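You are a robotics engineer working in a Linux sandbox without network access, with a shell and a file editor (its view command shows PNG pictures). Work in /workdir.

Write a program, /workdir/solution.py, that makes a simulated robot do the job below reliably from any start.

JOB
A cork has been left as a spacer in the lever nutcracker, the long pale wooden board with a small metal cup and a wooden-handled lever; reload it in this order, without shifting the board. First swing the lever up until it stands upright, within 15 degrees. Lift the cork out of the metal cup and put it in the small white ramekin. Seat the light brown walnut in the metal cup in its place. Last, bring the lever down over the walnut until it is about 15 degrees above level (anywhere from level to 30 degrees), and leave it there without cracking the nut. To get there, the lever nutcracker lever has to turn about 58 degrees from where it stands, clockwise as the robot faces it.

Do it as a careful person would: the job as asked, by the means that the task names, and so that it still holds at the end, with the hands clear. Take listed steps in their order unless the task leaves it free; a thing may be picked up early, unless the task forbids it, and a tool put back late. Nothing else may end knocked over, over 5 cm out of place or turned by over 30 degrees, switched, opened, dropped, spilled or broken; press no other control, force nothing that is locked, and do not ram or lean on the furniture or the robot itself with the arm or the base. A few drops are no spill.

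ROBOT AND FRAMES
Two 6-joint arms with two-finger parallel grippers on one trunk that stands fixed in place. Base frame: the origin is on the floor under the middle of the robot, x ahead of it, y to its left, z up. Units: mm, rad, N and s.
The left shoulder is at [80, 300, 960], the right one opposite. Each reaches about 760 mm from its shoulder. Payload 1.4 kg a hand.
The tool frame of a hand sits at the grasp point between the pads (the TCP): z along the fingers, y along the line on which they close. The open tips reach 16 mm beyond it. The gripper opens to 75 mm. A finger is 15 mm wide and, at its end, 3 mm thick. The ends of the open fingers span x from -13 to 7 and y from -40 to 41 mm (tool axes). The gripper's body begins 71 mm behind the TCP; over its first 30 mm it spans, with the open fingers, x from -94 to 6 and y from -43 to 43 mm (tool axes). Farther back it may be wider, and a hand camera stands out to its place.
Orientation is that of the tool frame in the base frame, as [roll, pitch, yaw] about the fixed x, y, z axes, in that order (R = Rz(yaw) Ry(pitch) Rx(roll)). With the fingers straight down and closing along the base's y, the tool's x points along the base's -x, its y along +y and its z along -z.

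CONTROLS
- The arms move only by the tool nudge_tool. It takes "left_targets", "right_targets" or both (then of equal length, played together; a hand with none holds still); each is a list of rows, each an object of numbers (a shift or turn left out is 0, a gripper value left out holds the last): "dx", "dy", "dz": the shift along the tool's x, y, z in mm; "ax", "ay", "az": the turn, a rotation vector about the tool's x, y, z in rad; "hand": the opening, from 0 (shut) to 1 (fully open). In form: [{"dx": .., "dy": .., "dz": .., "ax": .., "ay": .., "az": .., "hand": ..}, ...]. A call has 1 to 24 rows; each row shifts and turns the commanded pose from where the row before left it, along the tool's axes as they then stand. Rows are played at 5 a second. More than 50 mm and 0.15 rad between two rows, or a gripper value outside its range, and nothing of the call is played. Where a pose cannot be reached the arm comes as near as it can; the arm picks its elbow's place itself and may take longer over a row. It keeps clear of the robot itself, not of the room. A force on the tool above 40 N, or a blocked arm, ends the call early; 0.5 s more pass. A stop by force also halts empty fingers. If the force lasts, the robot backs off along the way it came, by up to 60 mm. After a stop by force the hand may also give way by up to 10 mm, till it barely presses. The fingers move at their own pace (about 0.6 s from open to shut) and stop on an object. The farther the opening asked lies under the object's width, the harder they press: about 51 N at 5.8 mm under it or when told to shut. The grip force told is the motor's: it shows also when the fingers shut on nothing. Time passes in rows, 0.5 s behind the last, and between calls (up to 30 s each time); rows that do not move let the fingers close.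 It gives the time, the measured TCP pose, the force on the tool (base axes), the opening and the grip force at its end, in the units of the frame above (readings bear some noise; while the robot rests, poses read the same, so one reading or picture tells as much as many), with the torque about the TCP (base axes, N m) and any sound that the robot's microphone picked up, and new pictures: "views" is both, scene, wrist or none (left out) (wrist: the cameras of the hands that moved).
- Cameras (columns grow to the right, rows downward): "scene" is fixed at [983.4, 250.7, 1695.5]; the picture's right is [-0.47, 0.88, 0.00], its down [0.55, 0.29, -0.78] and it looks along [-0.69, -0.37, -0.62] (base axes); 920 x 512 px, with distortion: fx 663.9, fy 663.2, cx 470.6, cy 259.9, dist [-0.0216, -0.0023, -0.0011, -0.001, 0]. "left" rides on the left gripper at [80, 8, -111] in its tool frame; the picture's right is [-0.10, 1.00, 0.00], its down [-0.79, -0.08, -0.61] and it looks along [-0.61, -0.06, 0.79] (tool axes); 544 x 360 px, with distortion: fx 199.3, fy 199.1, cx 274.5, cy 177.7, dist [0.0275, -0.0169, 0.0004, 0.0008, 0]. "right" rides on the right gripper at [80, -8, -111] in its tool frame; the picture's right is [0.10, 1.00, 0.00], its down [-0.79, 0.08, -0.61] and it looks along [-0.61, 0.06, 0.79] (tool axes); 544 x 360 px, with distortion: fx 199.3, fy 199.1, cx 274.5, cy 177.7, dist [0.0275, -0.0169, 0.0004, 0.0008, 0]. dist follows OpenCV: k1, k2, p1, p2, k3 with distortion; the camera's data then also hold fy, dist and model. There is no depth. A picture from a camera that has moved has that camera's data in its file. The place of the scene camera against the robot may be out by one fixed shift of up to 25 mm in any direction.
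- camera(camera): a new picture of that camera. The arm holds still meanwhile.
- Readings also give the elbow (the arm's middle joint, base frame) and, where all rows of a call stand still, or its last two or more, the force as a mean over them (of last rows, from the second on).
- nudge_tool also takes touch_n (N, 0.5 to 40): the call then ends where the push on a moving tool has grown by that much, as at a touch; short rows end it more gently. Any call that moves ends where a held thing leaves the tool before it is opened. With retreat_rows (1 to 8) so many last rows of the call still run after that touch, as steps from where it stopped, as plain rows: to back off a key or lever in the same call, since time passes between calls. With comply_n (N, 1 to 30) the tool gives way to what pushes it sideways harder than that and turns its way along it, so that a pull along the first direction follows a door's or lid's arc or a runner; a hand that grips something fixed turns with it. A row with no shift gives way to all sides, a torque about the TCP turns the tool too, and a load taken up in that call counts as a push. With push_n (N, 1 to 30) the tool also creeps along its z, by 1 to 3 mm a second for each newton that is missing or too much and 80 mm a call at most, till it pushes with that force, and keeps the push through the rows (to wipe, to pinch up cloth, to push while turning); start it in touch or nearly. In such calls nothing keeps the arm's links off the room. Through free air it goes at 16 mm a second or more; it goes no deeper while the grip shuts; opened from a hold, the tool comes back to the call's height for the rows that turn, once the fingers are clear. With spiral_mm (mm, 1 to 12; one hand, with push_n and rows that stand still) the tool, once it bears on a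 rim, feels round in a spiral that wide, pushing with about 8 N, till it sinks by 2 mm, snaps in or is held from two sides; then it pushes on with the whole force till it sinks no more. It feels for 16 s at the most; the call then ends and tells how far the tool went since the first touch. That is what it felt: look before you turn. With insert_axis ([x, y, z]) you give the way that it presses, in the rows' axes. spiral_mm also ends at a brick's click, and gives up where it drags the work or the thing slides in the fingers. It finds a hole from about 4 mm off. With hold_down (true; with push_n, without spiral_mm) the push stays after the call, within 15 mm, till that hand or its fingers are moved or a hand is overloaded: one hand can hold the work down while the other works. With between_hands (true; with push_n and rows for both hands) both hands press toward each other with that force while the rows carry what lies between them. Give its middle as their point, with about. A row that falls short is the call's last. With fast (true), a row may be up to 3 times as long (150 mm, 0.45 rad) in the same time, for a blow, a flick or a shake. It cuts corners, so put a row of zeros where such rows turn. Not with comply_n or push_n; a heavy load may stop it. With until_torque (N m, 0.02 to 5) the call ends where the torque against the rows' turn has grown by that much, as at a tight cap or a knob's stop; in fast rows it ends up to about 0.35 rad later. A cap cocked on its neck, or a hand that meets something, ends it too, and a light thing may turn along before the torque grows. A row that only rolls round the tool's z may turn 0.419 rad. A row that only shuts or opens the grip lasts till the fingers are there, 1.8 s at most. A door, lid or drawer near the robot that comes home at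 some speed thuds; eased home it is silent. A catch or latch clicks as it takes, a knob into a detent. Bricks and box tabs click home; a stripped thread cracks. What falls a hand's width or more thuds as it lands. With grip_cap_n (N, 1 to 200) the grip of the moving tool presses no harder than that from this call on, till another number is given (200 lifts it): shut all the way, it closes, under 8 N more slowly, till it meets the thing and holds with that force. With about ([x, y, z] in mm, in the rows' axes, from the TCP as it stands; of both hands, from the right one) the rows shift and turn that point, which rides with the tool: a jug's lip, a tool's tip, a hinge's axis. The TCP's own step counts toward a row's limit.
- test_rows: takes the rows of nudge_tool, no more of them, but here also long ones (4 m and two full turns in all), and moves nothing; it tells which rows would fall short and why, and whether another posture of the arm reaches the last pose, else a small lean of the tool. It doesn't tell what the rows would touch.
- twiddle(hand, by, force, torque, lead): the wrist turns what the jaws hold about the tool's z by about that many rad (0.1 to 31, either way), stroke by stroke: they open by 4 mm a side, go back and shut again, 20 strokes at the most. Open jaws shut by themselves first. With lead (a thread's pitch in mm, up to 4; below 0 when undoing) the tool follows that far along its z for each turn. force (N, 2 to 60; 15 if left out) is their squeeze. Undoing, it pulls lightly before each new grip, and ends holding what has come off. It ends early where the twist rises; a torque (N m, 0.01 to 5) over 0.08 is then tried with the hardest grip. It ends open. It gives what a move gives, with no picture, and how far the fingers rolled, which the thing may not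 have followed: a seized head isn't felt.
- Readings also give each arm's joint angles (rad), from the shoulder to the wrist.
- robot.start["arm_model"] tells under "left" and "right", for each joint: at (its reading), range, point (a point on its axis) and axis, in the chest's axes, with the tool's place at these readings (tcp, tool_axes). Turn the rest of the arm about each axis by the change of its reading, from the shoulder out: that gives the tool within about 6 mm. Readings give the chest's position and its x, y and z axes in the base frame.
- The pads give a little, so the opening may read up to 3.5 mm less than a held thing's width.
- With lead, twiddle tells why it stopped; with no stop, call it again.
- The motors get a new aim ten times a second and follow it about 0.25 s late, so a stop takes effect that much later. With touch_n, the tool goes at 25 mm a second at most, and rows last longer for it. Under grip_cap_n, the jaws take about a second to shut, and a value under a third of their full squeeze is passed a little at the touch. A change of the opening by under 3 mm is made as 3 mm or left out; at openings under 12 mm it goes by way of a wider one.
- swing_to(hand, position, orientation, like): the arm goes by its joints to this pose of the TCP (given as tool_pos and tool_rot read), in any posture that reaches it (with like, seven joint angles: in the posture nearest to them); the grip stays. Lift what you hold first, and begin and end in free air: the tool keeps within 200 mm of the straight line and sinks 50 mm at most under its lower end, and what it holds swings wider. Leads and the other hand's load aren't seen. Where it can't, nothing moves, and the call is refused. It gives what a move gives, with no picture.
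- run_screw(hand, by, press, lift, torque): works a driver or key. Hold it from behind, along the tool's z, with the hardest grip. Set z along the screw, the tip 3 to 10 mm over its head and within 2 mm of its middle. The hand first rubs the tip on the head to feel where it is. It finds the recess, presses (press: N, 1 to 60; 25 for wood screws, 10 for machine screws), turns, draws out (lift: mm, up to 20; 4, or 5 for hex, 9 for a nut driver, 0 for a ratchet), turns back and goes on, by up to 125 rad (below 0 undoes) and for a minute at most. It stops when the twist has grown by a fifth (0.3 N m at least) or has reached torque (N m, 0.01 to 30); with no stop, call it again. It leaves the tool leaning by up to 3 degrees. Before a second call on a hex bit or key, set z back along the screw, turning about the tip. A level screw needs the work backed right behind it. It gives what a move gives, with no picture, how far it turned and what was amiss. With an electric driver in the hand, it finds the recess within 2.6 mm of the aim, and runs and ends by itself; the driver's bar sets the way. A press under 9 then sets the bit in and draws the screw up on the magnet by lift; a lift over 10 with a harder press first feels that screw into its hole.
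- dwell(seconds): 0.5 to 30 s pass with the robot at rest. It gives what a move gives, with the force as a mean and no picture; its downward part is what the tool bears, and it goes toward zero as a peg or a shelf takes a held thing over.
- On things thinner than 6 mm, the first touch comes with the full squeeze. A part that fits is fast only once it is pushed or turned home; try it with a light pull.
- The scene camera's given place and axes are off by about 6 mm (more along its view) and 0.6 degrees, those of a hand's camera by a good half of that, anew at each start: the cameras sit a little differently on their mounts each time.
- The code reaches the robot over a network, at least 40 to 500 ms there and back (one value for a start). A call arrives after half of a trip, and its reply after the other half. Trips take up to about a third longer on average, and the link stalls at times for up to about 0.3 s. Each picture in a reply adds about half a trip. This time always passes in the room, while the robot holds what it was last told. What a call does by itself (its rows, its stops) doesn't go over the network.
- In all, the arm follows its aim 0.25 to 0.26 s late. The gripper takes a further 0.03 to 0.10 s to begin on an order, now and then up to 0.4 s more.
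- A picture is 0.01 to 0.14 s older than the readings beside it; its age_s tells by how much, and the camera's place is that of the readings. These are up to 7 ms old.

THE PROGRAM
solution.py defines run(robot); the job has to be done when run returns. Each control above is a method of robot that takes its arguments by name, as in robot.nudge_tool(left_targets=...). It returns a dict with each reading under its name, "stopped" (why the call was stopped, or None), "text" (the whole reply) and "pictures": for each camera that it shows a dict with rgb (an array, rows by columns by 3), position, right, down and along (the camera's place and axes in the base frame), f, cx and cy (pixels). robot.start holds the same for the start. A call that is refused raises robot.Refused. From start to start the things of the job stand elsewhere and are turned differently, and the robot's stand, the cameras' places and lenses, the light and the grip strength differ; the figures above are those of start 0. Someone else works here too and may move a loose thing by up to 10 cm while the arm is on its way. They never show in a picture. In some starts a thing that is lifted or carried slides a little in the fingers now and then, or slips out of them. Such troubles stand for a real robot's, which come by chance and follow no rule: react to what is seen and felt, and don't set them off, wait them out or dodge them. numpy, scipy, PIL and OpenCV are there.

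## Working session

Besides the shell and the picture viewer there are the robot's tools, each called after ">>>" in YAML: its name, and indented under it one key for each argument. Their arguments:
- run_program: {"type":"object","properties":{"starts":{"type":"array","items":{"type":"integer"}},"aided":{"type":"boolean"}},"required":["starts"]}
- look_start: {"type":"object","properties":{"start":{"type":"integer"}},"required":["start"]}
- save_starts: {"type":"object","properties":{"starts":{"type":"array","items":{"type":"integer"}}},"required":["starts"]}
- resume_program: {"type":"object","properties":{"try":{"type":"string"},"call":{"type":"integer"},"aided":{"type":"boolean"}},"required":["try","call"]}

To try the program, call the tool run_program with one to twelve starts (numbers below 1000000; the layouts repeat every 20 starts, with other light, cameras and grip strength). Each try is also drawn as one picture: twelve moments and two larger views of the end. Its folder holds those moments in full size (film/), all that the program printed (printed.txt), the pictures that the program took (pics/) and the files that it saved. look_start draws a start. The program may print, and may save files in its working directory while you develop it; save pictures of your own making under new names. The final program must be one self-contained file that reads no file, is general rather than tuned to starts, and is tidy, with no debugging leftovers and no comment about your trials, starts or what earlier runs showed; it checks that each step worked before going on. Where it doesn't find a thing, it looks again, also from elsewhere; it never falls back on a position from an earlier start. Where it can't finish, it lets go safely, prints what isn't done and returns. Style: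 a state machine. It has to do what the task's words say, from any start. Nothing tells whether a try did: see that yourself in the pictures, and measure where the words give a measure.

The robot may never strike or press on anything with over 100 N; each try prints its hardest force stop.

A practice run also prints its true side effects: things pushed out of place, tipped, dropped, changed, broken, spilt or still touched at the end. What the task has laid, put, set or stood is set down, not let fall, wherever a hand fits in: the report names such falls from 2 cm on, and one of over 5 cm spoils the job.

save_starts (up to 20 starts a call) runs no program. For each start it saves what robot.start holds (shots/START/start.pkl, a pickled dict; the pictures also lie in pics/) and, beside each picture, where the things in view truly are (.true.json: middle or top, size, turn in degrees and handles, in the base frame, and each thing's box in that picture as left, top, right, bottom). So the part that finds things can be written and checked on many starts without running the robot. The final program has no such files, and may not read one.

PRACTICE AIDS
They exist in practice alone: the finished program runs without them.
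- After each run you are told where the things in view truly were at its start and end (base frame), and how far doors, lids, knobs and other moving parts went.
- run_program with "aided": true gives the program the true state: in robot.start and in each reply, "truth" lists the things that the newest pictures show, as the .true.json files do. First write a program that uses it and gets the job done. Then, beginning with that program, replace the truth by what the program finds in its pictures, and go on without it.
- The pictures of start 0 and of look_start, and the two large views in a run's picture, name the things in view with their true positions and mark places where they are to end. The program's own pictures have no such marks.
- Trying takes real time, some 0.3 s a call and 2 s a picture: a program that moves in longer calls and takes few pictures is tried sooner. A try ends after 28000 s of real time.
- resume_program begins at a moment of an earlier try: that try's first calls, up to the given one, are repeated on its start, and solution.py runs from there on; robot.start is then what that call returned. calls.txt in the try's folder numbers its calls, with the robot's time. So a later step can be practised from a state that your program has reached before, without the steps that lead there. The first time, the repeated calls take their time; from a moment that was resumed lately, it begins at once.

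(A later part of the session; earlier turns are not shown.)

```bash
cd /workdir && cat src/c_vision.py
```

```text
# ---------------------------------------------------------------- seeing

def camera_pose(picture):
    return pose_of(np.column_stack([picture["right"], picture["down"], picture["along"]]), picture["position"])


class View:
    """A picture, taken by a camera that is mounted on a body."""
    play = (15, 15, 15, 0.012, 0.012, 0.012)

    def __init__(self, picture, carrier, mount):
        self.carrier, self.mount = carrier, mount
        self.focal = np.array([picture["f"], picture.get("fy", picture["f"])])
        self.centre = np.array([picture["cx"], picture["cy"]])
        self.distortion = picture.get("dist", np.zeros(5))
        rgb = cv2.GaussianBlur(np.asarray(picture["rgb"], np.float32), (0, 0), 0.6)
        usual = rgb[(rgb.min(-1) > 40) & (rgb.max(-1) < 240)]
        self.rgb = rgb / np.median(usual / usual.mean(1, keepdims=True), 0)

    @property
    def pose(self):
        return self.carrier.pose @ self.mount

    @property
    def eye(self):
        return self.pose[:3, 3]

    def pixels(self, points):
        local = to_inner(self.pose, points)
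        x, y = np.moveaxis(local[..., :2] / np.maximum(local[..., 2:], 1), -1, 0)
        k1, k2, p1, p2, k3 = self.distortion
        square = np.minimum(x * x + y * y, 3)
        gain = 1 + square * (k1 + square * (k2 + square * k3)) + 2 * np.clip(p1 * y + p2 * x, -0.1, 0.1)
        return np.stack([x * gain + p2 * square, y * gain + p1 * square], -1) * self.focal + self.centre

    def colours(self, points):
        """Red, green and blue at points of space; not a number where they are not to be seen."""
        pixels = self.pixels(points).astype(np.float32).reshape(-1, points.shape[-2], 2)
        colours = cv2.remap(self.rgb, pixels, None, cv2.INTER_LINEAR, borderValue=(np.nan,) * 3)
        return colours.reshape(points.shape)

    def hide_hand(self, arm):
        """Blank out an arm's fingers and its gripper's body."""
        blocks = [list(itertools.product((-94, 6), (-47, 47), (-61, -120)))]
        for side in (-1, 1):
            finger = [(x, side * (arm.opening / 2 + y), z) for z, back, thickness in FINGER
                      for x in (back, FINGER_FRONT) for y in (0, 1.25 * thickness)]
            blocks += [finger[first:first + 8] for first in range(0, len(finger) - 4, 4)]
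        mask = np.zeros(self.rgb.shape[:2], np.uint8)
        for corners in to_outer(arm.pose, blocks):
            if to_inner(self.pose, corners)[:, 2].min() > 20:
                cv2.fillConvexPoly(mask, cv2.convexHull(np.round(self.pixels(corners)).astype(np.int32)), 1)
        self.rgb[cv2.dilate(mask, np.ones((5, 5), np.uint8)) > 0] = np.nan


class HandView(View):
    """A picture from a hand's camera, with the posture in which it was taken."""
    play = (6, 6, 6, 0.035, 0.035, 0.035)

    def __init__(self, picture, arm, mount):
        super().__init__(picture, Body([], arm.pose), mount)
        self.arm, self.joints = arm, arm.joints


def saturation(colours):
    red, green, blue = np.moveaxis(colours, -1, 0)
    top = np.maximum(np.maximum(red, green), blue)
    return (top - np.minimum(np.minimum(red, green), blue)) / (top + 20)


def edge_strength(finish, inside, outside):
    """How well a step between two colours fits the edge of a thing with this finish."""
    red, green, blue = np.moveaxis(np.nan_to_num(np.sqrt(inside + 30) - np.sqrt(outside + 30)), -1, 0)
    light, warmth = np.abs(red + green + blue) / 3, red - blue
    if finish == "wood":
        glaring = inside.min(-1) > 215
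        return np.where(glaring, np.maximum(warmth, 0.15 * (red + green + blue)),
                        (warmth + 0.15 * light) * (inside[..., 0] > 0.97 * inside[..., 1]))
    if finish == "brown":
        return (np.abs(warmth) + 0.4 * light) * (inside[..., 0] > np.maximum(inside[..., 1], 1.15 * inside[..., 2]))
    if finish == "china":
        return (0.8 * light + np.abs(warmth)) * (saturation(inside) < 0.2)
    return 0.4 * light + 0.5 * np.abs(warmth)


def contrast(view, finish, points, normals, reach):
    """Up to 1: how much more the colour changes across an outline than along it, within reach of it."""
    tangents = np.cross(normals, unit(points - view.eye))
    across, along = (edge_strength(finish, view.colours(points - reach * way), view.colours(points + reach * way))
                     for way in (normals, tangents))
    return np.tanh((across - np.abs(along)) / 0.8).mean(-1)


FINGERTIPS = np.array([[7.0, -39.0, 12.0], [7.0, 39.0, 12.0]])


def true_mount(views):
    """The camera's pose on the hand, shifted so that it sees the open fingers' tips where they are.

    The brightest of several pictures leaves only the fingers dark; each ends in the tip of a wedge.
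    """
    mount = views[0].mount
    patch = (grid(np.arange(22, -28, -0.4), np.arange(-15, 15, 0.25)) @ [Z, Y]).reshape(125, 120, 3)
    rays = []
    for tip in FINGERTIPS:
        light = np.max([view.colours(to_outer(view.carrier.pose, tip + patch)).mean(-1) for view in views], 0)
        dark = (light < 0.5 * (light.min() + np.median(light[:60]))).astype(np.uint8)
        dark = cv2.morphologyEx(dark, cv2.MORPH_OPEN, cv2.getStructuringElement(cv2.MORPH_ELLIPSE, (5, 5)))
        labels = cv2.connectedComponents(dark)[1]
        wedge = patch[labels == labels[-1, light[-1].argmin()]]
        rays.append(unit(tip + wedge[:12].mean(0) - mount[:3, 3]))
    across = np.array([np.eye(3) - np.outer(ray, ray) for ray in rays])
    return pose_of(mount[:3, :3], np.linalg.solve(across.sum(0), np.einsum("nij,nj->i", across, FINGERTIPS)))


GRAZING = 0.25


def open_outlines(view, bodies, others=()):
    """For each part of the bodies: its body, the part, and what neither they nor others cover of its outline."""
    parts = [(body, part) for body in dict.fromkeys([*bodies, *others]) for part in body.solids()]
    outlines = [part.outline(view.eye, 120 if part.name == BOARD.name else 40) for _, part in parts]
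    for (body, part), (points, normals) in zip(parts, outlines):
        rays = points - view.eye
        seen = np.isfinite(view.colours(points)[:, 0]) & (body in bodies)
        if part.name == BOARD.name:
            # At a grazing angle its top mirrors the room, so that its far edges do not show.
            seen &= (unit(rays)[:, 2] < -GRAZING) | (normals[:, 2] < 0.5)
        for (_, other), (_, other_normals) in zip(parts, outlines):
            behind = seen & ((unit(rays) @ other_normals.T).max(1) < 0.005)
            if other is not part and behind.any():
                nearer = points[behind] - np.geomspace(0.02, 0.9, 60)[:, None, None] * rays[behind]
                seen[behind] = other.distance(nearer).min(0) > 2
        if seen.any():
            yield body, part, points[seen], normals[seen]


def edge_profiles(view, part, points, normals, offsets):
    """Edge strength at offsets (in pixels) along each normal."""
    pixel = length(points - view.eye)[:, None, None] / view.focal[0] * normals[:, None]
    spots = points[:, None] + offsets[:, None] * pixel
    return np.maximum(edge_strength(part.finish, view.colours(spots - pixel), view.colours(spots + pixel)), 0)


def motion_gains(body, points, normals):
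    """How far points move along their normals for each shift and turn of a body, in its own axes."""
    local, directions = to_inner(body.pose, points), normals @ body.pose[:3, :3]
    return np.hstack([directions, np.cross(local, directions)])


def fit(views, bodies, plays, coarsest=10.0, others=()):
    """Move bodies and cameras until the outlines lie on the pictures' edges, from coarse to fine.

    plays gives, for each body that may move, how unsure its three shifts and three turns are.
    """
    movers = list(plays)
    starts = [body.place for body in movers]
    spread = np.concatenate([plays[body] for body in movers])
    state = np.zeros(len(spread))
    for blur in [*np.geomspace(coarsest, 1, int(np.log(coarsest) / 0.35) + 2), 1.0]:
        offsets = np.arange(-3 * blur - 2, 3 * blur + 2.1, 0.5)
        profiles, gains = [], []
        for view in views:
            for body, part, points, normals in open_outlines(view, bodies, others):
                signs = [(mover in (body, body.parent)) - (mover is view.carrier) for mover in movers]
                gain = np.hstack([sign * motion_gains(mover, points, normals) for sign, mover in zip(signs, movers)])
                gains.append(gain * spread * view.focal[0] / length(points - view.eye)[:, None])
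                profiles.append(edge_profiles(view, part, points, normals, offsets) ** 2)
        if not profiles:
            return
        profiles, gains = np.vstack(profiles), np.vstack(gains)
        profiles /= profiles.sum(1, keepdims=True) + 2
        step = np.zeros(len(state))
        for _ in range(12):
            belief = profiles * np.exp(-0.5 * ((offsets - (gains @ step)[:, None]) / blur) ** 2)
            total = belief.sum(1) + 1e-9
            weighted = gains.T * total / (total + 0.15) / (2 * blur ** 2)
            step = np.linalg.solve(weighted @ gains + np.eye(len(state)), weighted @ (belief @ offsets / total) - state)
        state += step
        for body, start, motion in zip(movers, starts, (state * spread).reshape(-1, 6)):
            body.place = start @ pose_of(turn(motion[3:]), motion[:3])
```

```bash
cd /workdir && cat src/c2_find.py
```

```text
def search(view, part, poses, span, reach):
    """Slide a part over a level square around each pose; gives (score, pose) pairs, the best first."""
    steps = np.linspace(-span / 2, span / 2, int(span / reach) + 1)
    offsets = grid(steps, steps) @ [X, Y]
    found = []
    for pose in poses:
        solid = replace(part, pose=pose @ part.pose)
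        if np.isfinite(view.colours(solid.pose[:3, 3] + offsets)).any():
            points, normals = solid.outline(view.eye, 28)
            scores = contrast(view, part.finish, points + offsets[:, None], normals, reach)
            found.append((scores.max(), shifted(pose, offsets[scores.argmax()])))
    return sorted(found, key=lambda pair: -pair[0])


def likeness(view, body, part, others):
    """How clearly a part of a body shows in a picture (up to 1), and how many outline points tell that."""
    for _, solid, points, normals in open_outlines(view, [body], others):
        if solid.name == part.name:
            reach = 1.8 * length(points - view.eye)[:, None] / view.focal[0] + 0.5
            return contrast(view, part.finish, points, normals, reach), len(points)
    return 0.0, 0


def evidence(views, body, part, others):
    """The likeness over several pictures; it counts for less where little of the outline is in sight."""
    scores, counts = np.transpose([likeness(view, body, part, others) for view in views])
    weights = counts * (0.3 + np.maximum(scores, 0))
    return scores @ weights / (weights.sum() + 6)


def is_brown(colours, least_saturation):
    red, green, blue = np.moveaxis(colours, -1, 0)
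    hue = (green - blue) / np.maximum(red - blue, 1)
    return (saturation(colours) > least_saturation) & (hue > 0.3) & (hue < 0.8)


def brownness(view, body, least_saturation):
    """The share of what is to be seen of a body that is brown."""
    solid = body.solids()[0]
    middle = solid.pose[:3, 3]
    colours = view.colours(middle + np.multiply.outer([0.25, 0.5, 0.75], solid.outline(view.eye, 24)[0] - middle))
    return is_brown(colours, least_saturation).sum() / max(np.isfinite(colours[..., 0]).sum(), 1)


# ---------------------------------------------------------------- what stands on the counter

LEVER_PLAY = (0, 0, 0, 0.025, 0, 0)


class World:
    """What is known of the nutcracker, the loose things of the job and the clutter around them."""

    def __init__(self, place):
        self.cracker = Body([BOARD, *FITTINGS], place)
        self.lever = Body([BAR, HANDLE], lever_frame(0.0), self.cracker)
        self.things = {}
        self.clutter = []

    @property
    def counter(self):
        return self.cracker.pose[2, 3]

    @property
    def cup(self):
        return to_outer(self.cracker.pose, CUP_FLOOR)

    @property
    def angle(self):
        return turn_vector(self.lever.place[:3, :3])[0]

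    def bodies(self):
        return [self.cracker, self.lever, *self.things.values()]

    def site(self, point, part=None):
        """What lies under a point, or under a thing that is there, and the height of its surface."""
        if part is RAMEKIN:
            return "counter", self.counter
        if length((point - self.cup)[:2]) < 13:
            return "cup", self.cup[2]
        if RAMEKIN in self.things and length((point - self.things[RAMEKIN].pose[:3, 3])[:2]) < RAMEKIN.radius:
            return "ramekin", self.counter + RAMEKIN_FLOOR
        if BOARD.distance(to_inner(self.cracker.pose, point) * [1, 1, 0] + BOARD.pose[2, 3] * Z) < 0:
            return "board", self.counter + BOARD_TOP
        return "counter", self.counter

    def site_of(self, part):
        return self.site(self.things[part].pose[:3, 3])[0] if part in self.things else None

    def resting(self, part, rotation, point):
        """The pose of a thing that rests, turned so, on the surface under a point."""
        return pose_of(rotation, [*point[:2], self.site(point, part)[1] + part.extent(rotation[2])])

    def gaps(self, points, ignore=None, angles=None):
        """Distances of points from what stands up from the counter, and from the surfaces."""
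        local = to_inner(self.cracker.pose, points)
        flat = np.minimum(local[..., 2], BOARD.distance(local))
        standing = [160 - local[..., 0]] + [part.distance(local) for part in FITTINGS[:2]]
        for angle in [self.angle] if angles is None else angles:
            standing += [part.distance(to_inner(lever_frame(angle), local)) for part in (BAR, HANDLE)]
        for part, thing in self.things.items():
            if part is not ignore:
                inner = to_inner(thing.pose, points)
                hollow = part.radius + 1 - RAMEKIN_WALL - length(inner[..., :2]) if part is RAMEKIN else -np.inf
                standing.append(np.maximum(part.distance(inner), hollow))
        return np.min(standing + [part.distance(points) for part in self.clutter], 0), flat


def sliding_play(body):
    """The play of a thing that may slide and turn on its surface."""
    upward = np.abs(body.pose[2, :3])
    return np.r_[10 - 9.3 * upward, 0.02 + 0.25 * upward]


def align(views, world, coarsest):
    """Fit everything that is known to several pictures at once."""
    plays = {view.carrier: view.play for view in views}
    plays.update({world.cracker: (30, 30, 3, 0, 0, 0.15), world.lever: LEVER_PLAY})
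    plays.update({thing: sliding_play(thing) for thing in world.things.values()})
    fit(views, world.bodies(), plays, coarsest)


def find_nutcracker(views):
    """A new world with the nutcracker in it, or None. The cameras' poses are corrected by it."""
    poses = [pose_of(turn(yaw * Z), [x, y, USUAL_COUNTER_HEIGHT]) @ placed(0, -BOARD.pose[1, 3], 0)
             for x, y in grid(range(420, 781, 120), range(-300, 301, 120)) for yaw in np.radians(range(-32, 33, 8))]
    guesses = sorted((pair for view in views for pair in search(view, BOARD, poses, 120, 10)[:1]),
                     key=lambda pair: -pair[0])
    read_places = [view.carrier.place for view in views]
    for _, place in guesses:
        world = World(place)
        plays = {view.carrier: view.play for view in views}
        fit(views, [world.cracker], {**plays, world.cracker: (40, 40, 3, 0, 0, 0.2)}, 18)
        if evidence(views, world.cracker, BOARD, []) > 0.7:
            levers = [Body([BAR, HANDLE], lever_frame(angle), world.cracker) for angle in np.radians(range(-6, 98))]
            world.lever = max(levers, key=lambda lever: sum(
                contrast(view, solid.finish, *solid.outline(view.eye, 28), 4) for view in views
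                for solid in lever.solids()))
            align(views, world, 3)
            if evidence(views, world.lever, HANDLE, [world.cracker]) > 0.35:
                return world
        for view, read_place in zip(views, read_places):
            view.carrier.place = read_place
    return None


def squares(low, high, span):
    """The middles of squares that cover a level rectangle."""
    return grid(*(np.arange(a + span / 2, b + span / 2, span) for a, b in zip(low, high))) @ [X, Y]


NEEDED_EVIDENCE = {RAMEKIN: 0.55, WALNUT: 0.68, CORK: 0.5}
NEEDED_BROWN = {WALNUT: (0.42, 0.8), CORK: (0.15, 0.5)}


def best_match(views, world, part, poses, span, expected=False):
    """The body that best shows a loose thing in the squares around some poses, or None."""
    others = [body for body in world.bodies() if part not in body.parts]

    def can_rest(pose):
        rested = world.resting(part, pose[:3, :3], pose[:3, 3])[:3, 3]
        room = min(world.gaps(rested, part))
        return abs(rested[2] - pose[2, 3]) < 8 and room > 0.75 * min(part.extent(X), part.extent(Z))

    def has_colour(view, body):
        if part not in NEEDED_BROWN:
            return True
        least_saturation, share = NEEDED_BROWN[part]
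        TRACE2("brown", brownness(view, body, least_saturation))
        return brownness(view, body, least_saturation) > share

    best, best_score = None, 0.0
    for view in views:
        guesses = (pose for _, pose in search(view, part, poses, span, 4.5 if part is RAMEKIN else 3) if can_rest(pose))
        for pose in itertools.islice(guesses, 3):
            body = Body([part], world.resting(part, pose[:3, :3], pose[:3, 3]))
            fit(views, [body], {body: sliding_play(body)}, 2.5, others)
            score = evidence(views, body, part, others)
            on_counter = world.site(body.pose[:3, 3], part)[0] == "counter"
            needed = NEEDED_EVIDENCE[part] * (1 if on_counter else 0.65) * (0.7 if expected else 1)
            TRACE2(part.name, world.site(body.pose[:3, 3])[0], body.pose[:3, 3], score)
            if score > max(best_score, needed) and can_rest(body.pose) and has_colour(view, body):
                best, best_score = body, score
        if best_score > NEEDED_EVIDENCE[part] + 0.18:
            break
    TRACE("match", part.name, best and best.pose[:3, 3], best_score)
    return best


def find_thing(views, world, part, expected=None, radius=np.inf):
    """Look for a loose thing at the pose where it is expected, then on the counter and the board around."""
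    if expected is not None:
        found = best_match(views, world, part, [expected], 18, expected=True)
        if found:
            return found
    spots = squares([300, -540], [world.cup[0] + 110, 540], 60) + world.counter * Z
    if part is not RAMEKIN:
        spots = np.vstack([spots, to_outer(world.cracker.pose, squares([-60, -30], [60, 265], 60) + BOARD_TOP * Z)])
    if expected is not None:
        spots = spots[length(spots - expected[:3, 3]) < radius]
    rotations = [np.eye(3)]
    if part is CORK:
        rotations += [turn(heading * Z) @ turn(np.pi / 2 * Y) for heading in np.radians(range(0, 180, 30))]
    return best_match(views, world, part, [pose_of(rotation, spot + part.extent(rotation[2]) * Z)
                                           for spot in spots for rotation in rotations], 60)


def cork_in_ramekin(views, world):
    """The cork as a body in the ramekin, if a picture shows its brown inside the rim; else None."""
    ramekin = world.things[RAMEKIN].pose[:3, 3]
    disc = grid(range(-34, 35, 2), range(-34, 35, 2)) @ [X, Y]
    mouth = ramekin + RAMEKIN.extent(Z) * Z + disc[length(disc) < 34]
    for view in views:
        rays = mouth + np.arange(0, 400, 10)[:, None, None] * unit(view.eye - mouth)
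        in_sight = HANDLE.distance(to_inner(world.lever.pose, rays)).min(0) > 12
        share = np.mean(in_sight & is_brown(view.colours(mouth), 0.26))
        TRACE("mouth", unit(view.eye - ramekin)[2], length(view.eye - ramekin), share * 100)
        if share > 0.015:
            return Body([CORK], world.resting(CORK, np.eye(3), ramekin))
    return None


def find_clutter(views, world):
    """Balls around colourful things that two pictures show at the same place, and that are not of the job."""
    step = 4
    xs, ys = np.arange(300, world.cup[0] + 90, step), np.arange(-620, 620, step)
    plane = (grid(xs, ys) @ [X, Y] + (world.counter + 20) * Z).reshape(len(xs), len(ys), 3)
    saturations = np.array([saturation(view.colours(plane)) for view in views])
    colourful = (saturations > 0.4).sum(0) >= np.maximum(0.6 * np.isfinite(saturations).sum(0), 2)
    colourful &= np.minimum(*world.gaps(plane)) > 12
    blobs = cv2.morphologyEx(colourful.astype(np.uint8), cv2.MORPH_OPEN, np.ones((6, 6), np.uint8))
    count, labels = cv2.connectedComponents(blobs)
    areas = [plane[labels == label] for label in range(1, count)]
    return [ball("clutter", "", placed(*area.mean(0)), min(step * np.sqrt(len(area) / np.pi) + 3, 45)) for area in areas]


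LOAD_PLAY = (1.5, 0.7, 4, 0.01, 0.15, 0)


HAND_PLAY = np.array([3.2, 3.2, 3.2, 0.013, 0.013, 0.013])


def locate_hand(view, world, load, watched):
    """Correct the pose of a view's hand and of its load by all that is in sight. Tells whether that fits."""
    landmarks = [world.cracker, world.lever] + [body for part, body in world.things.items() if part not in (CORK, watched)]
    plays = {view.carrier: view.arm.doubt() * HAND_PLAY, world.lever: LEVER_PLAY}
    if load:
        load.parent, plays[load] = view.carrier, LOAD_PLAY
        landmarks.append(load)
    places = {body: body.place for body in plays}
    for coarsest in (5 * view.arm.doubt(), 16):
        fit([view], landmarks, plays, coarsest, world.bodies())
        score, count = likeness(view, world.cracker, BOARD, landmarks + world.bodies())
        TRACE("board", view.arm.side, score, count, view.carrier.place[:3, 3] - places[view.carrier][:3, 3], np.degrees(turn_vector(places[view.carrier][:3, :3].T @ view.carrier.place[:3, :3])), "lever", np.degrees(world.angle))
        if watched is not HANDLE:
            world.lever.place = places[world.lever]
        if count < 30 or score > 0.55:
            return True
        for body, place in places.items():
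            body.place = place
    return False


def locate_thing(view, world, part):
    """Find a loose thing anew in a close view, also if it was moved. Tells whether it was found."""
    expected = world.things[part].pose
    thing = find_thing([view], world, part, expected, 150)
    if not thing:
        return False
    world.things[part] = thing
    fit([view], [world.cracker, thing], {view.carrier: 0.4 * HAND_PLAY, thing: sliding_play(thing)}, 2.5,
        world.bodies())
    shift, sight = (thing.pose - expected)[:3, 3], unit((expected[:3, 3] - view.eye) * [1, 1, 0])
    if part is CORK and length(shift) < 22:
        # Its mottled outline tells the bearing well, but not the distance.
        thing.place = shifted(thing.place, -0.9 * (shift @ sight) * sight)
    return True


def held_body(arm, part, pose):
    """A thing as the fingers have closed on it, in the tool's frame.

    Its y lies along the closing line. Its z is the cork's axis, or else lies across the camera's line of sight.
    """
    place = np.linalg.inv(arm.pose) @ pose
    axis = place[:3, 2] if part is CORK else np.cross(Y, place[:3, 3] - arm.mount[:3, 3])
    axis = unit(axis * [1, 0, 1])
    return Body([part], pose_of(np.column_stack([np.cross(Y, axis), Y, axis]), place[:3, 3] * [1, 0, 1]))


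def lying_like(axis):
    """The rotation of a cork that lies with its axis under the given one."""
    return turn(np.arctan2(axis[1], axis[0]) * Z) @ turn(np.pi / 2 * Y)
```

```bash
cd /workdir && cat src/d_plan.py
```

```text
# ---------------------------------------------------------------- planning

def clearance(world, arm, joints, opening, ignore=None, angles=None, tips_down=False):
    """The least gap between the arm and the world, less an allowance that grows away from the fingertips.

    With tips_down the fingertips may come down to a surface.
    """
    middles, radii = arm.balls(joints, opening)
    standing, flat = world.gaps(middles, ignore, angles)
    from_tips = length(middles - arm.tool_at(joints)[..., None, :3, 3])
    if tips_down:
        flat = flat + np.where(from_tips < 45, 20, 0)
    return (np.minimum(standing, flat) - radii - 0.03 * np.minimum(from_tips, 250)).min(-1)


def gap_between(arm, joints, opening, other, other_joints, other_opening):
    """The least gap between each of one arm's postures and all given postures of the other."""
    middles, radii = arm.balls(np.atleast_2d(joints), opening)
    others, other_radii = other.balls(np.atleast_2d(other_joints), other_opening)
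    other_radii = np.tile(other_radii, len(others))
    return np.array([((cdist(one, others.reshape(-1, 3)) - other_radii).min(1) - radii).min() for one in middles])


def find_route(world, arm, other, goal):
    """Joint waypoints to a goal that keep the arm and its load clear of the world and the other arm."""
    ends = np.array([arm.joints, goal])

    def gaps(joints):
        least = np.minimum(clearance(world, arm, joints, arm.opening),
                           gap_between(arm, joints, arm.opening, other, other.joints, other.opening) - 35)
        if arm.load:
            least = np.minimum(least, np.minimum(*world.gaps((arm.tool_at(joints) @ arm.load.place)[:, :3, 3])) - 22)
        return least

    def distances(first, second):
        a, b = (arm.balls(joints, 0)[0][:, ::10] for joints in (first, second))
        return length(a[:, None] - b).mean(-1)

    def is_clear(a, b):
        joints = np.linspace(a, b, int(np.abs(b - a).max() / 0.05) + 3)
        return np.all(gaps(joints) >= np.minimum((end_gaps + 0.1 * distances(joints, ends)).min(1), 28))

    end_gaps = gaps(ends) - 3
    if is_clear(*ends):
        return ends[1:]
    random = np.random.default_rng(0)
    vias = ends[0] + np.clip(random.uniform(-0.2, 1.2, (400, 1)), 0, 1) * (ends[1] - ends[0])
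    boldness = random.uniform(0.1, 1, (400, 1))
    vias = arm.solve(shifted(arm.tool_at(vias + boldness * random.normal(0, 0.2, (400, 6))),
                             boldness * random.normal([-40, 0, 90], 90, (400, 3))))
    nearest = arm.tool_at(ends)[:, 0, 3].min() - 15 if arm.load else 250
    vias = vias[(arm.room(vias) > 0) & (arm.tool_at(vias)[:, 0, 3] > nearest)]
    nodes = np.vstack([ends, vias[gaps(vias) > 28] if len(vias) else vias])
    costs = distances(nodes, nodes) + 20 * (1 - np.eye(len(nodes)))
    totals = costs[0][:, None] + costs + costs[1]
    linked = functools.cache(lambda a, b: a == b or is_clear(nodes[a], nodes[b]))
    for a, b in zip(*np.unravel_index(np.argsort(totals, None), totals.shape)):
        if linked.cache_info().currsize > 900:
            break
        if linked(0, a) and linked(b, 1) and linked(a, b):
            return nodes[[a, b, 1]]
    raise Setback(f"there is no clear way for the {arm.side} arm")


def plan_viewpoint(world, arm, target, elevation):
    """A tool pose from which the hand's camera sees a target from nearby, about so many degrees from above."""
    choices = attitudes(range(-90, 91, 15), range(5, 61, 5))
    sights = choices @ arm.mount[:3, :3] @ unit(Z - 0.48 * Y)
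    poses = pose_of(choices, target - 250 * sights - choices @ arm.mount[:3, 3])
    joints = arm.solve(poses)
    usable = (arm.room(joints) > 0.03) & (clearance(world, arm, joints, arm.opening) > 35)
    if not usable.any():
        return None
    costs = np.abs(np.degrees(np.arcsin(-sights[:, 2])) - elevation) + 8 * np.abs(joints[:, 4:]).sum(1)
    return poses[usable][costs[usable].argmin()]


ATTITUDES = np.vstack([attitudes(range(-120, 121, 10), range(-2, 63, 4)),
                       attitudes(range(50, 121, 10), range(-10, 20, 5), (-20, -30))])
# How far, in degrees, a held thing is tipped between any two of these attitudes.
TIPPING = np.degrees(np.arccos(np.clip(ATTITUDES[:, 2] @ ATTITUDES[:, 2].T, -1, 1)))
PINCH = np.array([-2.0, 0.0, 7.0])
RELAY_COST = 7.0


def stands(part, rotation):
    return part is CORK and abs(rotation[2, 2]) > 0.7


def stations(world, pose):
    """Tool poses on the way down to a grasp, last first: at it, over it, near it and far from it."""
    rise = 48 if world.site(pose[..., :3, 3].reshape(-1, 3)[0])[0] == "ramekin" else 18
    back = pose[..., :3, 2] * [1, 1, 0]
    return np.stack([shifted(pose, up * Z - away * back)
                     for up, away in ((0, 0), (rise, 0), (rise + 14, 40), (rise + 36, 85))], -3)


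def grasp_poses(world, part, pose, putting):
    """For each attitude, the tool's pose on a thing. In the ramekin it is put beyond the middle."""
    site, surface = world.site(pose[:3, 3])
    height = 34 if stands(part, pose) else 20 if site == "ramekin" else max(part.extent(X), 13.5)
    pinch = np.array([*pose[:2, 3], surface + height])
    if putting and site == "ramekin":
        pinch = pinch + 12 * ATTITUDES[:, :, 2] * [1, 1, 0]
    return pose_of(ATTITUDES, pinch - ATTITUDES @ PINCH)


def finger_gap(world, part, pose, putting):
    """How far the fingers open beside a thing; there is little room at the cup and in the ramekin."""
    narrow = world.site(pose[:3, 3])[0] in ("cup", "ramekin")
    return 2 * part.extent(X) + (8 if putting else 11) + (0 if narrow else 10)


def rate_grasps(world, arm, part, pose, putting):
    """For each attitude, the merit of taking or leaving a thing so: mostly the room that the hand has.

    Attitudes like those that have failed more than once count for less.
    """
    joints = arm.solve(stations(world, grasp_poses(world, part, pose, putting)))
    room = arm.room(joints).min(1)
    askew = np.abs(ATTITUDES[:, :, 1] @ pose[:3, 2]) * (part is CORK and (stands(part, pose) or not putting))
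    usable = (room > 0.02) & (askew < (0.2 if stands(part, pose) else 0.75))
    merits = np.full(len(ATTITUDES), -np.inf)
    if usable.any():
        gaps = clearance(world, arm, joints[usable], finger_gap(world, part, pose, putting), part, tips_down=True)
        gap = (gaps - [0, 0, 3, 12]).min(1)
        camera_height = ATTITUDES[usable, 2] @ [80, 0, -111]
        merits[usable] = (np.minimum(gap, 12) + 0.15 * np.minimum(gap, 30) - 15 * np.maximum(0.2 - room[usable], 0)
                          - 0.02 * np.maximum(80 - camera_height, 0) - np.abs(joints[usable, 0, 4:]).sum(1) / 2
                          - 15 * askew[usable])
    failures = sum(np.exp(-(length(turn_vector(failed.T @ ATTITUDES)) / 0.35) ** 2) for failed in arm.failed_attitudes)
    return merits - 4 * np.clip(failures - 1, 0, 3)


def goal_pose(world, part, rotation):
    """Where a thing is to end."""
    return world.resting(part, rotation, world.things[RAMEKIN].pose[:3, 3] if part is CORK else world.cup)


def after_carrying(part, merits, cost):
    """The merits of putting a thing down, in a row for each attitude in which it may have been taken."""
    return merits - (cost if part is CORK else 0.01) * TIPPING


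def plan_pick(world, arms, part):
    """The arm and the attitude for taking a thing, with an eye on where it has to go."""
    pose = world.things[part].pose
    goal = goal_pose(world, part, pose[:3, :3])
    picks = np.array([rate_grasps(world, arm, part, pose, False) for arm in arms])
    puts = np.array([after_carrying(part, rate_grasps(world, arm, part, goal, True), 0.4).max(1) for arm in arms])
    merits = np.maximum(np.minimum(picks, puts), np.minimum(picks, puts.max()) - RELAY_COST) + 0.2 * picks
    TRACE("pick", part.name, picks.max(1), puts.max(1), merits.max(1))
    if merits.max() < -15:
        raise Setback(f"no hand can bring the {part.name} to its place")
    side, choice = np.unravel_index(merits.argmax(), merits.shape)
    return arms[side], choice, picks[side, choice]


def free_spots(world, part, arms):
    """Bare places on the counter or the board, those first that the arms reach best."""
    front = min([body.pose[0, 3] - 15 for body in world.things.values()] + [world.cup[0] - 100])
    spots = squares([front - 10, -400], [world.cup[0] + 10, 400], 20) + (world.counter + 15) * Z
    beside_board = BOARD.distance(to_inner(world.cracker.pose, spots)) > 40
    spots = spots[beside_board & (world.gaps(spots, part)[0] > 50)]
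    stretch = np.max([length((spots - arm.base)[:, :2]) for arm in arms], 0)
    costs = np.maximum(stretch, 520) + 0.3 * length(spots - arms[0].pose[:3, 3])
    return spots[np.argsort(costs)][:24:2]


def plan_parking(world, arms, part, rotation, taken):
    """A pose on the counter for the first arm's load, from which the last arm can take it, and the attitude."""
    options = []
    for spot in free_spots(world, part, arms):
        pose = world.resting(part, rotation, spot)
        puts = after_carrying(part, rate_grasps(world, arms[0], part, pose, True), 1.2)[taken]
        worse, better = sorted([puts.max(), rate_grasps(world, arms[-1], part, pose, False).max()])
        options.append((0.7 * worse + 0.3 * better, pose, puts.argmax()))
        TRACE("spot", spot, puts.max(), options[-1][0])
        if options[-1][0] > 8:
            break
    merit, pose, choice = max(options, key=lambda option: option[0], default=(-np.inf, None, None))
    if merit < -12:
        raise Setback(f"there is no free place for the {part.name}")
    return pose, choice


def plan_put(world, arm, other, part, rotation, taken, pick_merit):
    """Where and in which attitude to leave a load: at its goal, or on the counter for the other hand."""
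    goal = goal_pose(world, part, rotation)
    own = after_carrying(part, rate_grasps(world, arm, part, goal, True), 0.4)[taken]
    relayed = min(pick_merit, rate_grasps(world, other, part, goal, True).max()) - RELAY_COST
    TRACE("put", own.max(), relayed)
    if own.max() > max(relayed - 2, -15):
        return goal, own.argmax()
    return plan_parking(world, [arm, other], part, rotation, taken)


HANDLE_OPENING = 52.0
HANDLE_STANDOFF = placed(0, 0, -65)
HOLDING_FORCE = 25.0
PRESSING_TIP = np.array([4.0, 0.0, 16.0])


def lever_command(world, arm, grip, angle, force):
    """The joint command for a hand on the handle that pushes the lever upward (below 0: downward).

    A downward push also bears toward the hinge, so that the board's hinge end stays on the counter.
    """
    frame = world.cracker.pose @ lever_frame(angle)
    push = frame[:3, :3] @ (force * Z + 1.1 * min(force, 0) * np.sin(angle) ** 2 * Y)
    return arm.pressing(frame @ grip, push, to_outer(frame, 230 * Y))


def plan_lever_grip(world, arm, target):
    """The hand's pose in the lever's frame that leaves the joints the most room over the whole swing."""
    force = 10 * np.sign(target - world.angle)
    options = []
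    for slant, dip in np.radians(grid(range(-5, 46, 10), (0, 10, 20))):
        axes = turn(dip * Y) @ turn(slant * Z) @ np.column_stack([-Y, -Z, X])
        grip = pose_of(axes, 190 * Y + 10 * axes[:, 2])
        ends = world.cracker.pose @ lever_frame([world.angle, target]) @ grip
        joints = [*arm.solve(ends), *arm.solve(ends @ HANDLE_STANDOFF)]
        gap = clearance(world, arm, np.array(joints), HANDLE_OPENING, angles=[]).min()
        joints += [lever_command(world, arm, grip, angle, force) for angle in np.linspace(world.angle, target, 5)]
        room = arm.room(np.array(joints)).min()
        options.append((min(room, 0.12) + min(gap, 15) / 100 - 0.1 * (abs(slant - np.radians(25)) + dip), grip))
        TRACE2(np.degrees([slant, dip]), room, gap, options[-1][0])
    return max(options, key=lambda option: option[0])[1]


def plan_hold(world, arm, other, grip, lowest):
    """A pose for pressing shut fingers on the board's free end, clear of the lever and the hand on it."""
    angles = lowest + np.radians([0, 12, 24, 40])
    grips = world.cracker.pose @ lever_frame(angles) @ grip
    sweep = other.solve(np.vstack([grips, grips[:1] @ HANDLE_STANDOFF]))
    choices = attitudes(range(-90, 61, 15), range(-10, 61, 10), range(-50, 1, 10))
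    spots = to_outer(world.cracker.pose, np.array([[0, 242, 0], [-20, 242, 0], [-10, 225, 0]]) + BOARD_TOP * Z)
    poses = np.concatenate([pose_of(choices, spot - choices @ PRESSING_TIP) for spot in spots])
    joints = arm.solve(np.stack([poses, shifted(poses, 50 * Z)], 1))
    room = arm.room(joints).min(1)
    usable = [spare > 0.05 and arm.room(arm.pressing(pose, -HOLDING_FORCE * Z, to_outer(pose, PRESSING_TIP))) > 0.03
              for pose, spare in zip(poses, room)]
    poses, joints, room = poses[usable], joints[usable], room[usable]
    if not len(poses):
        raise Setback(f"the {arm.side} hand cannot reach the board")
    middles, radii = arm.balls(joints, 0)
    gaps = np.array([(world.gaps(middles, angles=angles)[0] - radii).min((1, 2)),
                     clearance(world, arm, joints[:, 0], 0, angles=[], tips_down=True) + 12,
                     gap_between(arm, joints[:, 0], 0, other, sweep, HANDLE_OPENING) - 20])
    merits = (-5 * np.log(np.exp(-gaps / 5).sum(0)) + 15 * np.minimum(room, 0.2)
              - 15 * poses[:, 2, 2] - np.abs(joints[:, 0, 5]))
    TRACE("hold", gaps[:, merits.argmax()], joints[merits.argmax(), 0])
    return poses[merits.argmax()]
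```

```bash
cd /workdir && cat src/e_states.py
```

```text
# ---------------------------------------------------------------- the state machine

LEVER_UP, LEVER_DOWN = np.radians([94, 16])
UP_RANGE, DOWN_RANGE = np.radians([[84, 103], [7, 23]])
GRIP_FORCE = 25.0
GRIP_WIDTHS = {CORK: (14, 44), WALNUT: (23, 38), HANDLE: (17, 28)}
MOST_SETBACKS, MOST_STEPS = 10, 70

# Stances of the left hand, mirrored for the right one: heading and tilt in degrees, and the TCP's place.
CALIBRATION_STANCES = [(0, 85, 380, 300, 1200), (-10, 75, 380, 280, 1200), (12, 95, 370, 320, 1230)]
SURVEY_STANCES = [[(-15, 30, 320, 250, 1160), (-25, 55, 370, 230, 1200)],
                  [(15, 40, 380, 330, 1200), (-45, 45, 400, 130, 1250)]]
REST_STANCE = (10, 45, 330, 360, 1150)


def stance_pose(arm, stance):
    heading, tilt, x, y, z = stance
    return pose_of(attitude(arm.sign * heading, tilt), [x, arm.sign * y, z])


class State(enum.Enum):
    PREPARE = enum.auto()
    SURVEY = enum.auto()
    RAISE_LEVER = enum.auto()
    PICK = enum.auto()
    PUT = enum.auto()
    LOWER_LEVER = enum.auto()
    RECOVER = enum.auto()
    GIVE_UP = enum.auto()
    END = enum.auto()


@dataclass
class Carry:
    """A thing on its way: the arm, how the thing was turned, and the attitude and merit of its grasp."""
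    arm: Arm
    part: Part
    rotation: np.ndarray
    taken: int
    merit: float


class Job:
    """Each state does one step, checks it, and names the next state from what has been seen."""

    def __init__(self, robot):
        self.rig = Rig(robot)
        self.world = None
        self.carry = None
        self.attempt = None
        self.cork_left_in = "cup"

    def run(self):
        handlers = {State.PREPARE: self.prepare, State.SURVEY: self.survey, State.RAISE_LEVER: self.raise_lever,
                    State.PICK: self.pick, State.PUT: self.put, State.LOWER_LEVER: self.lower_lever,
                    State.RECOVER: self.recover, State.GIVE_UP: self.give_up}
        state, setbacks, steps = State.PREPARE, 0, 0
        while state is not State.END:
            steps += 1
            if setbacks > MOST_SETBACKS or steps > MOST_STEPS:
                state = State.GIVE_UP
            TRACE("=====", state.name)
            try:
                state = handlers[state]()
            except Setback as setback:
                print(f"{state.name}: {setback}")
                TRACE("SETBACK", setback)
                state, setbacks = State.RECOVER, setbacks + 1

    def next_part(self):
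        """The loose thing that has to be moved next, if any."""
        if self.world.site_of(CORK) != "ramekin":
            return CORK
        return WALNUT if self.world.site_of(WALNUT) != "cup" else None

    def lever_within(self, limits):
        return limits[0] < self.world.angle < limits[1]

    def next_state(self):
        if self.next_part():
            return State.PICK if self.lever_within(UP_RANGE) else State.RAISE_LEVER
        return State.END if self.lever_within(DOWN_RANGE) else State.LOWER_LEVER

    # ------------------------------------------------------------ states

    def prepare(self):
        """Bring the hands up over the counter, and find how each camera sits on its hand."""
        for arm in self.rig.arms:
            arm.straight(shifted(arm.pose, max(USUAL_COUNTER_HEIGHT + 100 - arm.pose[2, 3], 0) * Z), 40)
            arm.set_fingers(FULL_OPENING)
            arm.mount = None
        looks = []
        for stance in CALIBRATION_STANCES:
            self.take_stance(stance)
            looks.append(self.rig.look(self.rig.arms))
        for arm, views in zip(self.rig.arms, zip(*looks)):
            mount = true_mount(views)
            TRACE("mount", mount[:3, 3] - views[0].mount[:3, 3])
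            arm.mount = mount if length(mount[:3, 3] - views[0].mount[:3, 3]) < 16 else views[0].mount
        return State.SURVEY

    def survey(self):
        """Find everything afresh; what is missing is looked for again from other places."""
        views, missing = [], ["nutcracker"]
        for stances in SURVEY_STANCES:
            for stance in stances:
                self.take_stance(stance)
                views += self.look(self.rig.arms, scene=stance is stances[0])
            world = find_nutcracker(views)
            if world:
                self.world = world
                self.find_things(views)
                missing = [part.name for part in (RAMEKIN, CORK, WALNUT) if part not in world.things]
            if not missing:
                return self.next_state()
        raise Setback("could not find the " + " and the ".join(missing))

    def raise_lever(self):
        self.move_lever(LEVER_UP)
        return self.next_state()

    def lower_lever(self):
        self.move_lever(LEVER_DOWN)
        return State.SURVEY

    def pick(self):
        world, part = self.world, self.next_part()
        pose = world.things[part].pose
        arm, choice, merit = plan_pick(world, self.rig.arms, part)
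        self.rest(self.rig.other(arm))
        arm.set_fingers(finger_gap(world, part, pose, False))
        grasp = self.approach(arm, grasp_poses(world, part, pose, False)[choice], part)
        if grasp is None:
            return State.PICK
        at, over, near, _ = stations(world, grasp)
        if part is CORK:
            self.cork_left_in = None
        arm.go_exactly(over)
        arm.go_exactly(at, 6)
        TRACE3("at", arm, at)
        arm.set_fingers(0, GRIP_FORCE)
        TRACE3("gripped", arm, at)
        pose = world.things.pop(part).pose
        self.check_grip(arm, part)
        arm.load = held_body(arm, part, pose)
        self.carry = Carry(arm, part, pose[:3, :3], choice, merit)
        arm.straight(shifted(over, 6 * Z), 6)
        arm.straight(shifted(near, 6 * Z))
        self.check_grip(arm, part)
        return State.PUT

    def put(self):
        world, carry = self.world, self.carry
        arm, part = carry.arm, carry.part
        pose, choice = plan_put(world, arm, self.rig.other(arm), part, carry.rotation, carry.taken, carry.merit)
        pose = self.set_down(pose, choice)
        if pose is None:
            return State.PUT
        if world.site(pose[:3, 3])[0] == "ramekin":
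            self.cork_left_in = "ramekin"
            cork = self.look_into_ramekin()
            if not cork:
                raise Setback("the cork is not to be seen in the ramekin")
            world.things[CORK] = cork
        else:
            world.things[part] = Body([part], pose)
            self.observe(arm, part)
        self.attempt = None
        return self.next_state()

    def recover(self):
        if self.attempt:
            arm, rotation = self.attempt
            arm.failed_attitudes.append(rotation)
        self.let_go()
        self.attempt = None
        return State.SURVEY if all(arm.mount is not None for arm in self.rig.arms) else State.PREPARE

    def give_up(self):
        for step in (self.let_go, *(functools.partial(self.rest, arm) for arm in self.rig.arms)):
            try:
                step()
            except Setback as setback:
                print(f"While letting go: {setback}")
        world = self.world
        goals = {"the cork in the ramekin": world and world.site_of(CORK) == "ramekin",
                 "the walnut in the cup": world and world.site_of(WALNUT) == "cup",
                 "the lever down over the walnut": world and not self.next_part() and self.lever_within(DOWN_RANGE)}
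        undone = [goal for goal, done in goals.items() if not done] or ["the last check"]
        print("Could not finish. Not done, or not seen to be done: " + "; ".join(undone) + ".")
        return State.END

    # ------------------------------------------------------------ moving about

    def travel(self, arm, pose):
        arm.local_error = np.eye(4)
        goal = arm.solve(pose)
        route = find_route(self.world, arm, self.rig.other(arm), goal) if self.world else [goal]
        arm.swing(route, 28 if arm.load else 42)

    def take_stance(self, stance):
        """Bring both hands into a stance, first the one that reaches out farther."""
        for arm in sorted(self.rig.arms, key=lambda arm: -length(arm.pose[:3, 3] - arm.base)):
            self.travel(arm, stance_pose(arm, stance))

    def rest(self, arm):
        pose = stance_pose(arm, REST_STANCE)
        if length(pose[:3, 3] - arm.pose[:3, 3]) > 40:
            self.travel(arm, pose)

    def approach(self, arm, grasp, watched):
        """Come near a tool pose, looking twice on the way.

        Gives that pose as the watched thing now stands, or None if it stands so that a new plan is needed.
        """
        def watched_pose():
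            return self.world.things[watched].pose if watched else np.eye(4)

        self.attempt = arm, grasp[:3, :3]
        planned = watched_pose()
        shift = np.zeros(3)
        for station, move in ((3, self.travel), (2, Arm.go_exactly)):
            move(arm, shifted(stations(self.world, grasp)[station], shift))
            self.observe(arm, watched)
            shift = (watched_pose() - planned)[:3, 3]
            if length(shift) > 14 or abs(watched_pose()[:3, 2] @ planned[:3, 2]) < 0.93:
                return None
        return shifted(grasp, shift)

    # ------------------------------------------------------------ looking

    def look(self, arms, scene=False):
        views = self.rig.look(arms, scene)
        for view, arm in itertools.product(views, self.rig.arms):
            view.hide_hand(arm)
        return views

    def observe(self, arm, watched=None):
        """Take a picture to learn the hand's true pose, and where a watched thing or the handle is."""
        world = self.world
        view, = self.look([arm])
        if arm.load:
            self.check_grip(arm, arm.load.parts[0])
        if not locate_hand(view, world, arm.load, watched):
            TRACE4([view], world, arm)
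            raise Setback("the nutcracker is not where it was")
        if watched in world.things and not locate_thing(view, world, watched):
            TRACE4([view], world, arm)
            raise Setback(f"the {watched.name} is not where it was")
        arm.learn(view.joints, view.carrier.pose)
        TRACE4([view], world, arm)
        return view

    def go_and_see(self, target, elevation):
        """Bring the nearer hand to where it has a close view of a point; gives that arm."""
        for arm in sorted(self.rig.arms, key=lambda arm: length(target - arm.base)):
            pose = plan_viewpoint(self.world, arm, target, elevation)
            if pose is not None:
                self.rest(self.rig.other(arm))
                self.travel(arm, pose)
                return arm
        raise Setback("no hand can come near enough to look")

    def look_into_ramekin(self):
        arm = self.go_and_see(self.world.things[RAMEKIN].pose[:3, 3], 60)
        return cork_in_ramekin([self.observe(arm, RAMEKIN)], self.world)

    def find_things(self, views):
        """Fill a new world with the loose things and the clutter."""
        world = self.world

        def note(part, thing):
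            if thing:
                world.things[part] = thing

        def in_cup(part):
            return world.resting(part, np.eye(3), world.cup)

        if self.cork_left_in == "cup":
            note(CORK, Body([CORK], np.linalg.inv(world.cracker.pose) @ in_cup(CORK), world.cracker))
        for part in (RAMEKIN, WALNUT):
            note(part, find_thing(views, world, part))
        align(views, world, 2)
        for view in views:
            if isinstance(view, HandView):
                view.arm.learn(view.joints, view.carrier.pose)
        world.clutter = find_clutter(views, world)
        TRACE4(views, world, None)
        if CORK not in world.things and RAMEKIN in world.things:
            note(CORK, (self.cork_left_in == "ramekin" and cork_in_ramekin(views, world)) or self.look_into_ramekin())
        missing = [part for part in (WALNUT, CORK) if part not in world.things]
        if missing:
            views = [self.observe(self.go_and_see(world.cup, 40))] + views
            world.clutter = []
            for part in missing:
                note(part, find_thing(views, world, part))
            world.clutter = find_clutter(views, world)
            TRACE4(views, world, None)

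    # ------------------------------------------------------------ handling

    @staticmethod
    def holds(arm, part):
        return GRIP_WIDTHS[part][0] < arm.opening < GRIP_WIDTHS[part][1]

    def check_grip(self, arm, part):
        if not self.holds(arm, part):
            raise Setback(f"the {arm.side} hand does not hold the {part.name}")

    def set_down(self, pose, choice):
        """Leave the carried thing at a pose. Gives where it was left, or None if a new plan is needed."""
        world, arm, part = self.world, self.carry.arm, self.carry.part
        site, surface = world.site(pose[:3, 3])
        grasp = self.approach(arm, grasp_poses(world, part, pose, True)[choice], RAMEKIN if site == "ramekin" else None)
        if grasp is None:
            return None
        hanging = grasp @ arm.load.place
        correction = (pose - hanging)[:3, 3] * (site == "cup")
        correction[2] = max(surface + part.extent(hanging[2, :3]) - hanging[2, 3], -5)
        at, over, near, far = stations(world, shifted(grasp, correction))
        TRACE("correction", correction, arm.load.place[:3, 3], hanging[:3, 2])
        arm.go_exactly(over)
        arm.go_exactly(shifted(at, 3 * Z), 6)
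        arm.follow([arm.command + arm.solve(shifted(at, -3 * Z)) - arm.solve(shifted(at, 3 * Z))], 3)
        TRACE3("down", arm, at)
        self.check_grip(arm, part)
        left_at = arm.pose @ arm.load.place
        arm.set_fingers(max(finger_gap(world, part, pose, True), arm.opening + 8))
        arm.load = self.carry = None
        TRACE3("released", arm, at)
        arm.go_exactly(shifted(over, 4 * Z), 6)
        arm.follow(arm.solve(np.array([near, far])), 15)
        rotation = np.eye(3) if part is WALNUT or stands(part, left_at) else lying_like(left_at[:3, 2])
        return world.resting(part, rotation, left_at[:3, 3])

    def let_go(self):
        """Set down what is still held, stop pressing, open the fingers a little and draw the hands back."""
        carry = self.carry
        if carry and self.holds(carry.arm, carry.part):
            self.set_down(*plan_parking(self.world, [carry.arm], carry.part, carry.rotation, carry.taken))
        self.carry = None
        for arm in (self.rig.right, self.rig.left):
            arm.load = None
            if self.world and clearance(self.world, arm, arm.joints, arm.opening) < 15:
                arm.follow([arm.joints], 12)
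                on_lever = to_inner(self.world.lever.pose, arm.pose[:3, 3])
                if HANDLE.distance(on_lever) < 20:
                    arm.set_fingers(HANDLE_OPENING)
                    arm.straight(arm.pose @ HANDLE_STANDOFF)
                else:
                    arm.set_fingers(min(arm.opening + 6, FULL_OPENING))
                    arm.straight(shifted(arm.pose, 40 * Z))

    def move_lever(self, target):
        """The left hand holds the board down while the right one swings the lever by its handle."""
        world, (left, right) = self.world, self.rig.arms
        grip = plan_lever_grip(world, right, target)
        hold = plan_hold(world, left, right, grip, min(world.angle, target))
        tip = to_outer(hold, PRESSING_TIP)
        self.rest(right)
        left.set_fingers(0)
        self.travel(left, shifted(hold, 50 * Z))
        self.observe(left, HANDLE)
        left.go_exactly(shifted(hold, 8 * Z))
        stretch = np.abs(left.pressing(hold, -HOLDING_FORCE * Z, tip) - left.solve(hold)).max()
        forces = np.linspace(0, HOLDING_FORCE * min(1, 0.29 / stretch), 6)
        pressing = [left.pressing(hold, -force * Z, tip) for force in forces]
        left.follow(pressing, 10)
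        TRACE3("held", left, hold)
        if length(to_outer(left.pose, PRESSING_TIP) - tip) > 25:
            raise Setback("the left hand does not rest on the board")
        board = Body(world.cracker.parts, world.cracker.place)
        self.track_board(board, (8, 8, 8, 0.03, 0.03, 0.03), 9)
        right.set_fingers(HANDLE_OPENING)
        self.travel(right, world.lever.pose @ grip @ HANDLE_STANDOFF)
        self.observe(right, HANDLE)
        right.go_exactly(world.lever.pose @ grip)
        right.set_fingers(0)
        self.check_grip(right, HANDLE)
        self.swing_lever(right, target, board)
        right.set_fingers(HANDLE_OPENING)
        right.straight(right.pose @ HANDLE_STANDOFF)
        left.follow(pressing[::-1], 12)
        left.straight(shifted(hold, 40 * Z))
        self.observe(left, HANDLE)

    def track_board(self, board, play, coarsest):
        """Fit a body to the board as the hand that holds it down sees it."""
        views = self.look([self.rig.left])
        fit(views, [board], {board: play}, coarsest, [self.world.lever])
        TRACE6(views[0], board)

    def swing_lever(self, arm, target, board):
        """Push harder until the hinge gives, then go on in steps, with the push that keeps the lever in pace.

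        If the board's hinge end begins to slide sideways, the hand steers against that.
        """
        world, home = self.world, board.pose
        grip = np.linalg.inv(world.lever.pose) @ arm.pose
        way = np.sign(target - world.angle)
        aim, force = world.angle, 3.0

        def push(angles):
            try:
                arm.follow([lever_command(world, arm, grip, angle, way * force) for angle in angles], 10)
            finally:
                _, along, up = to_inner(world.cracker.pose, arm.pose[:3, 3]) - PIVOT
                world.lever.place = lever_frame(np.arctan2(up, along) - np.arctan2(grip[2, 3], grip[1, 3]))
            TRACE5(np.degrees(angles[-1]), force, np.degrees(world.angle), arm)
            self.check_grip(arm, HANDLE)

        while way * (world.angle - aim) < 0.06:
            force += 1.5
            if force > 28:
                raise Setback("the lever does not give way")
            push([aim])
        for _ in range(25):
            remaining = way * (target - world.angle)
            if remaining < 0.025:
                break
            before, aim = aim, world.angle + way * min(0.2, 0.6 * remaining + 0.01)
            push(np.linspace(before, aim, 4)[1:])
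            force = np.clip(force + 27 * way * (aim - world.angle), 0, 28)
            self.track_board(board, (3, 1, 0, 0, 0, 0.012), 3)
            drift = to_inner(home, board.pose[:3, 3])
            TRACE2("drift", drift)
            if length(drift) > 15:
                raise Setback("the board slides")
            grip = shifted(grip, -0.8 * np.clip(drift[0], -4, 4) * X)
        force = 0.0
        push([world.angle])


def run(robot):
    Job(robot).run()
```

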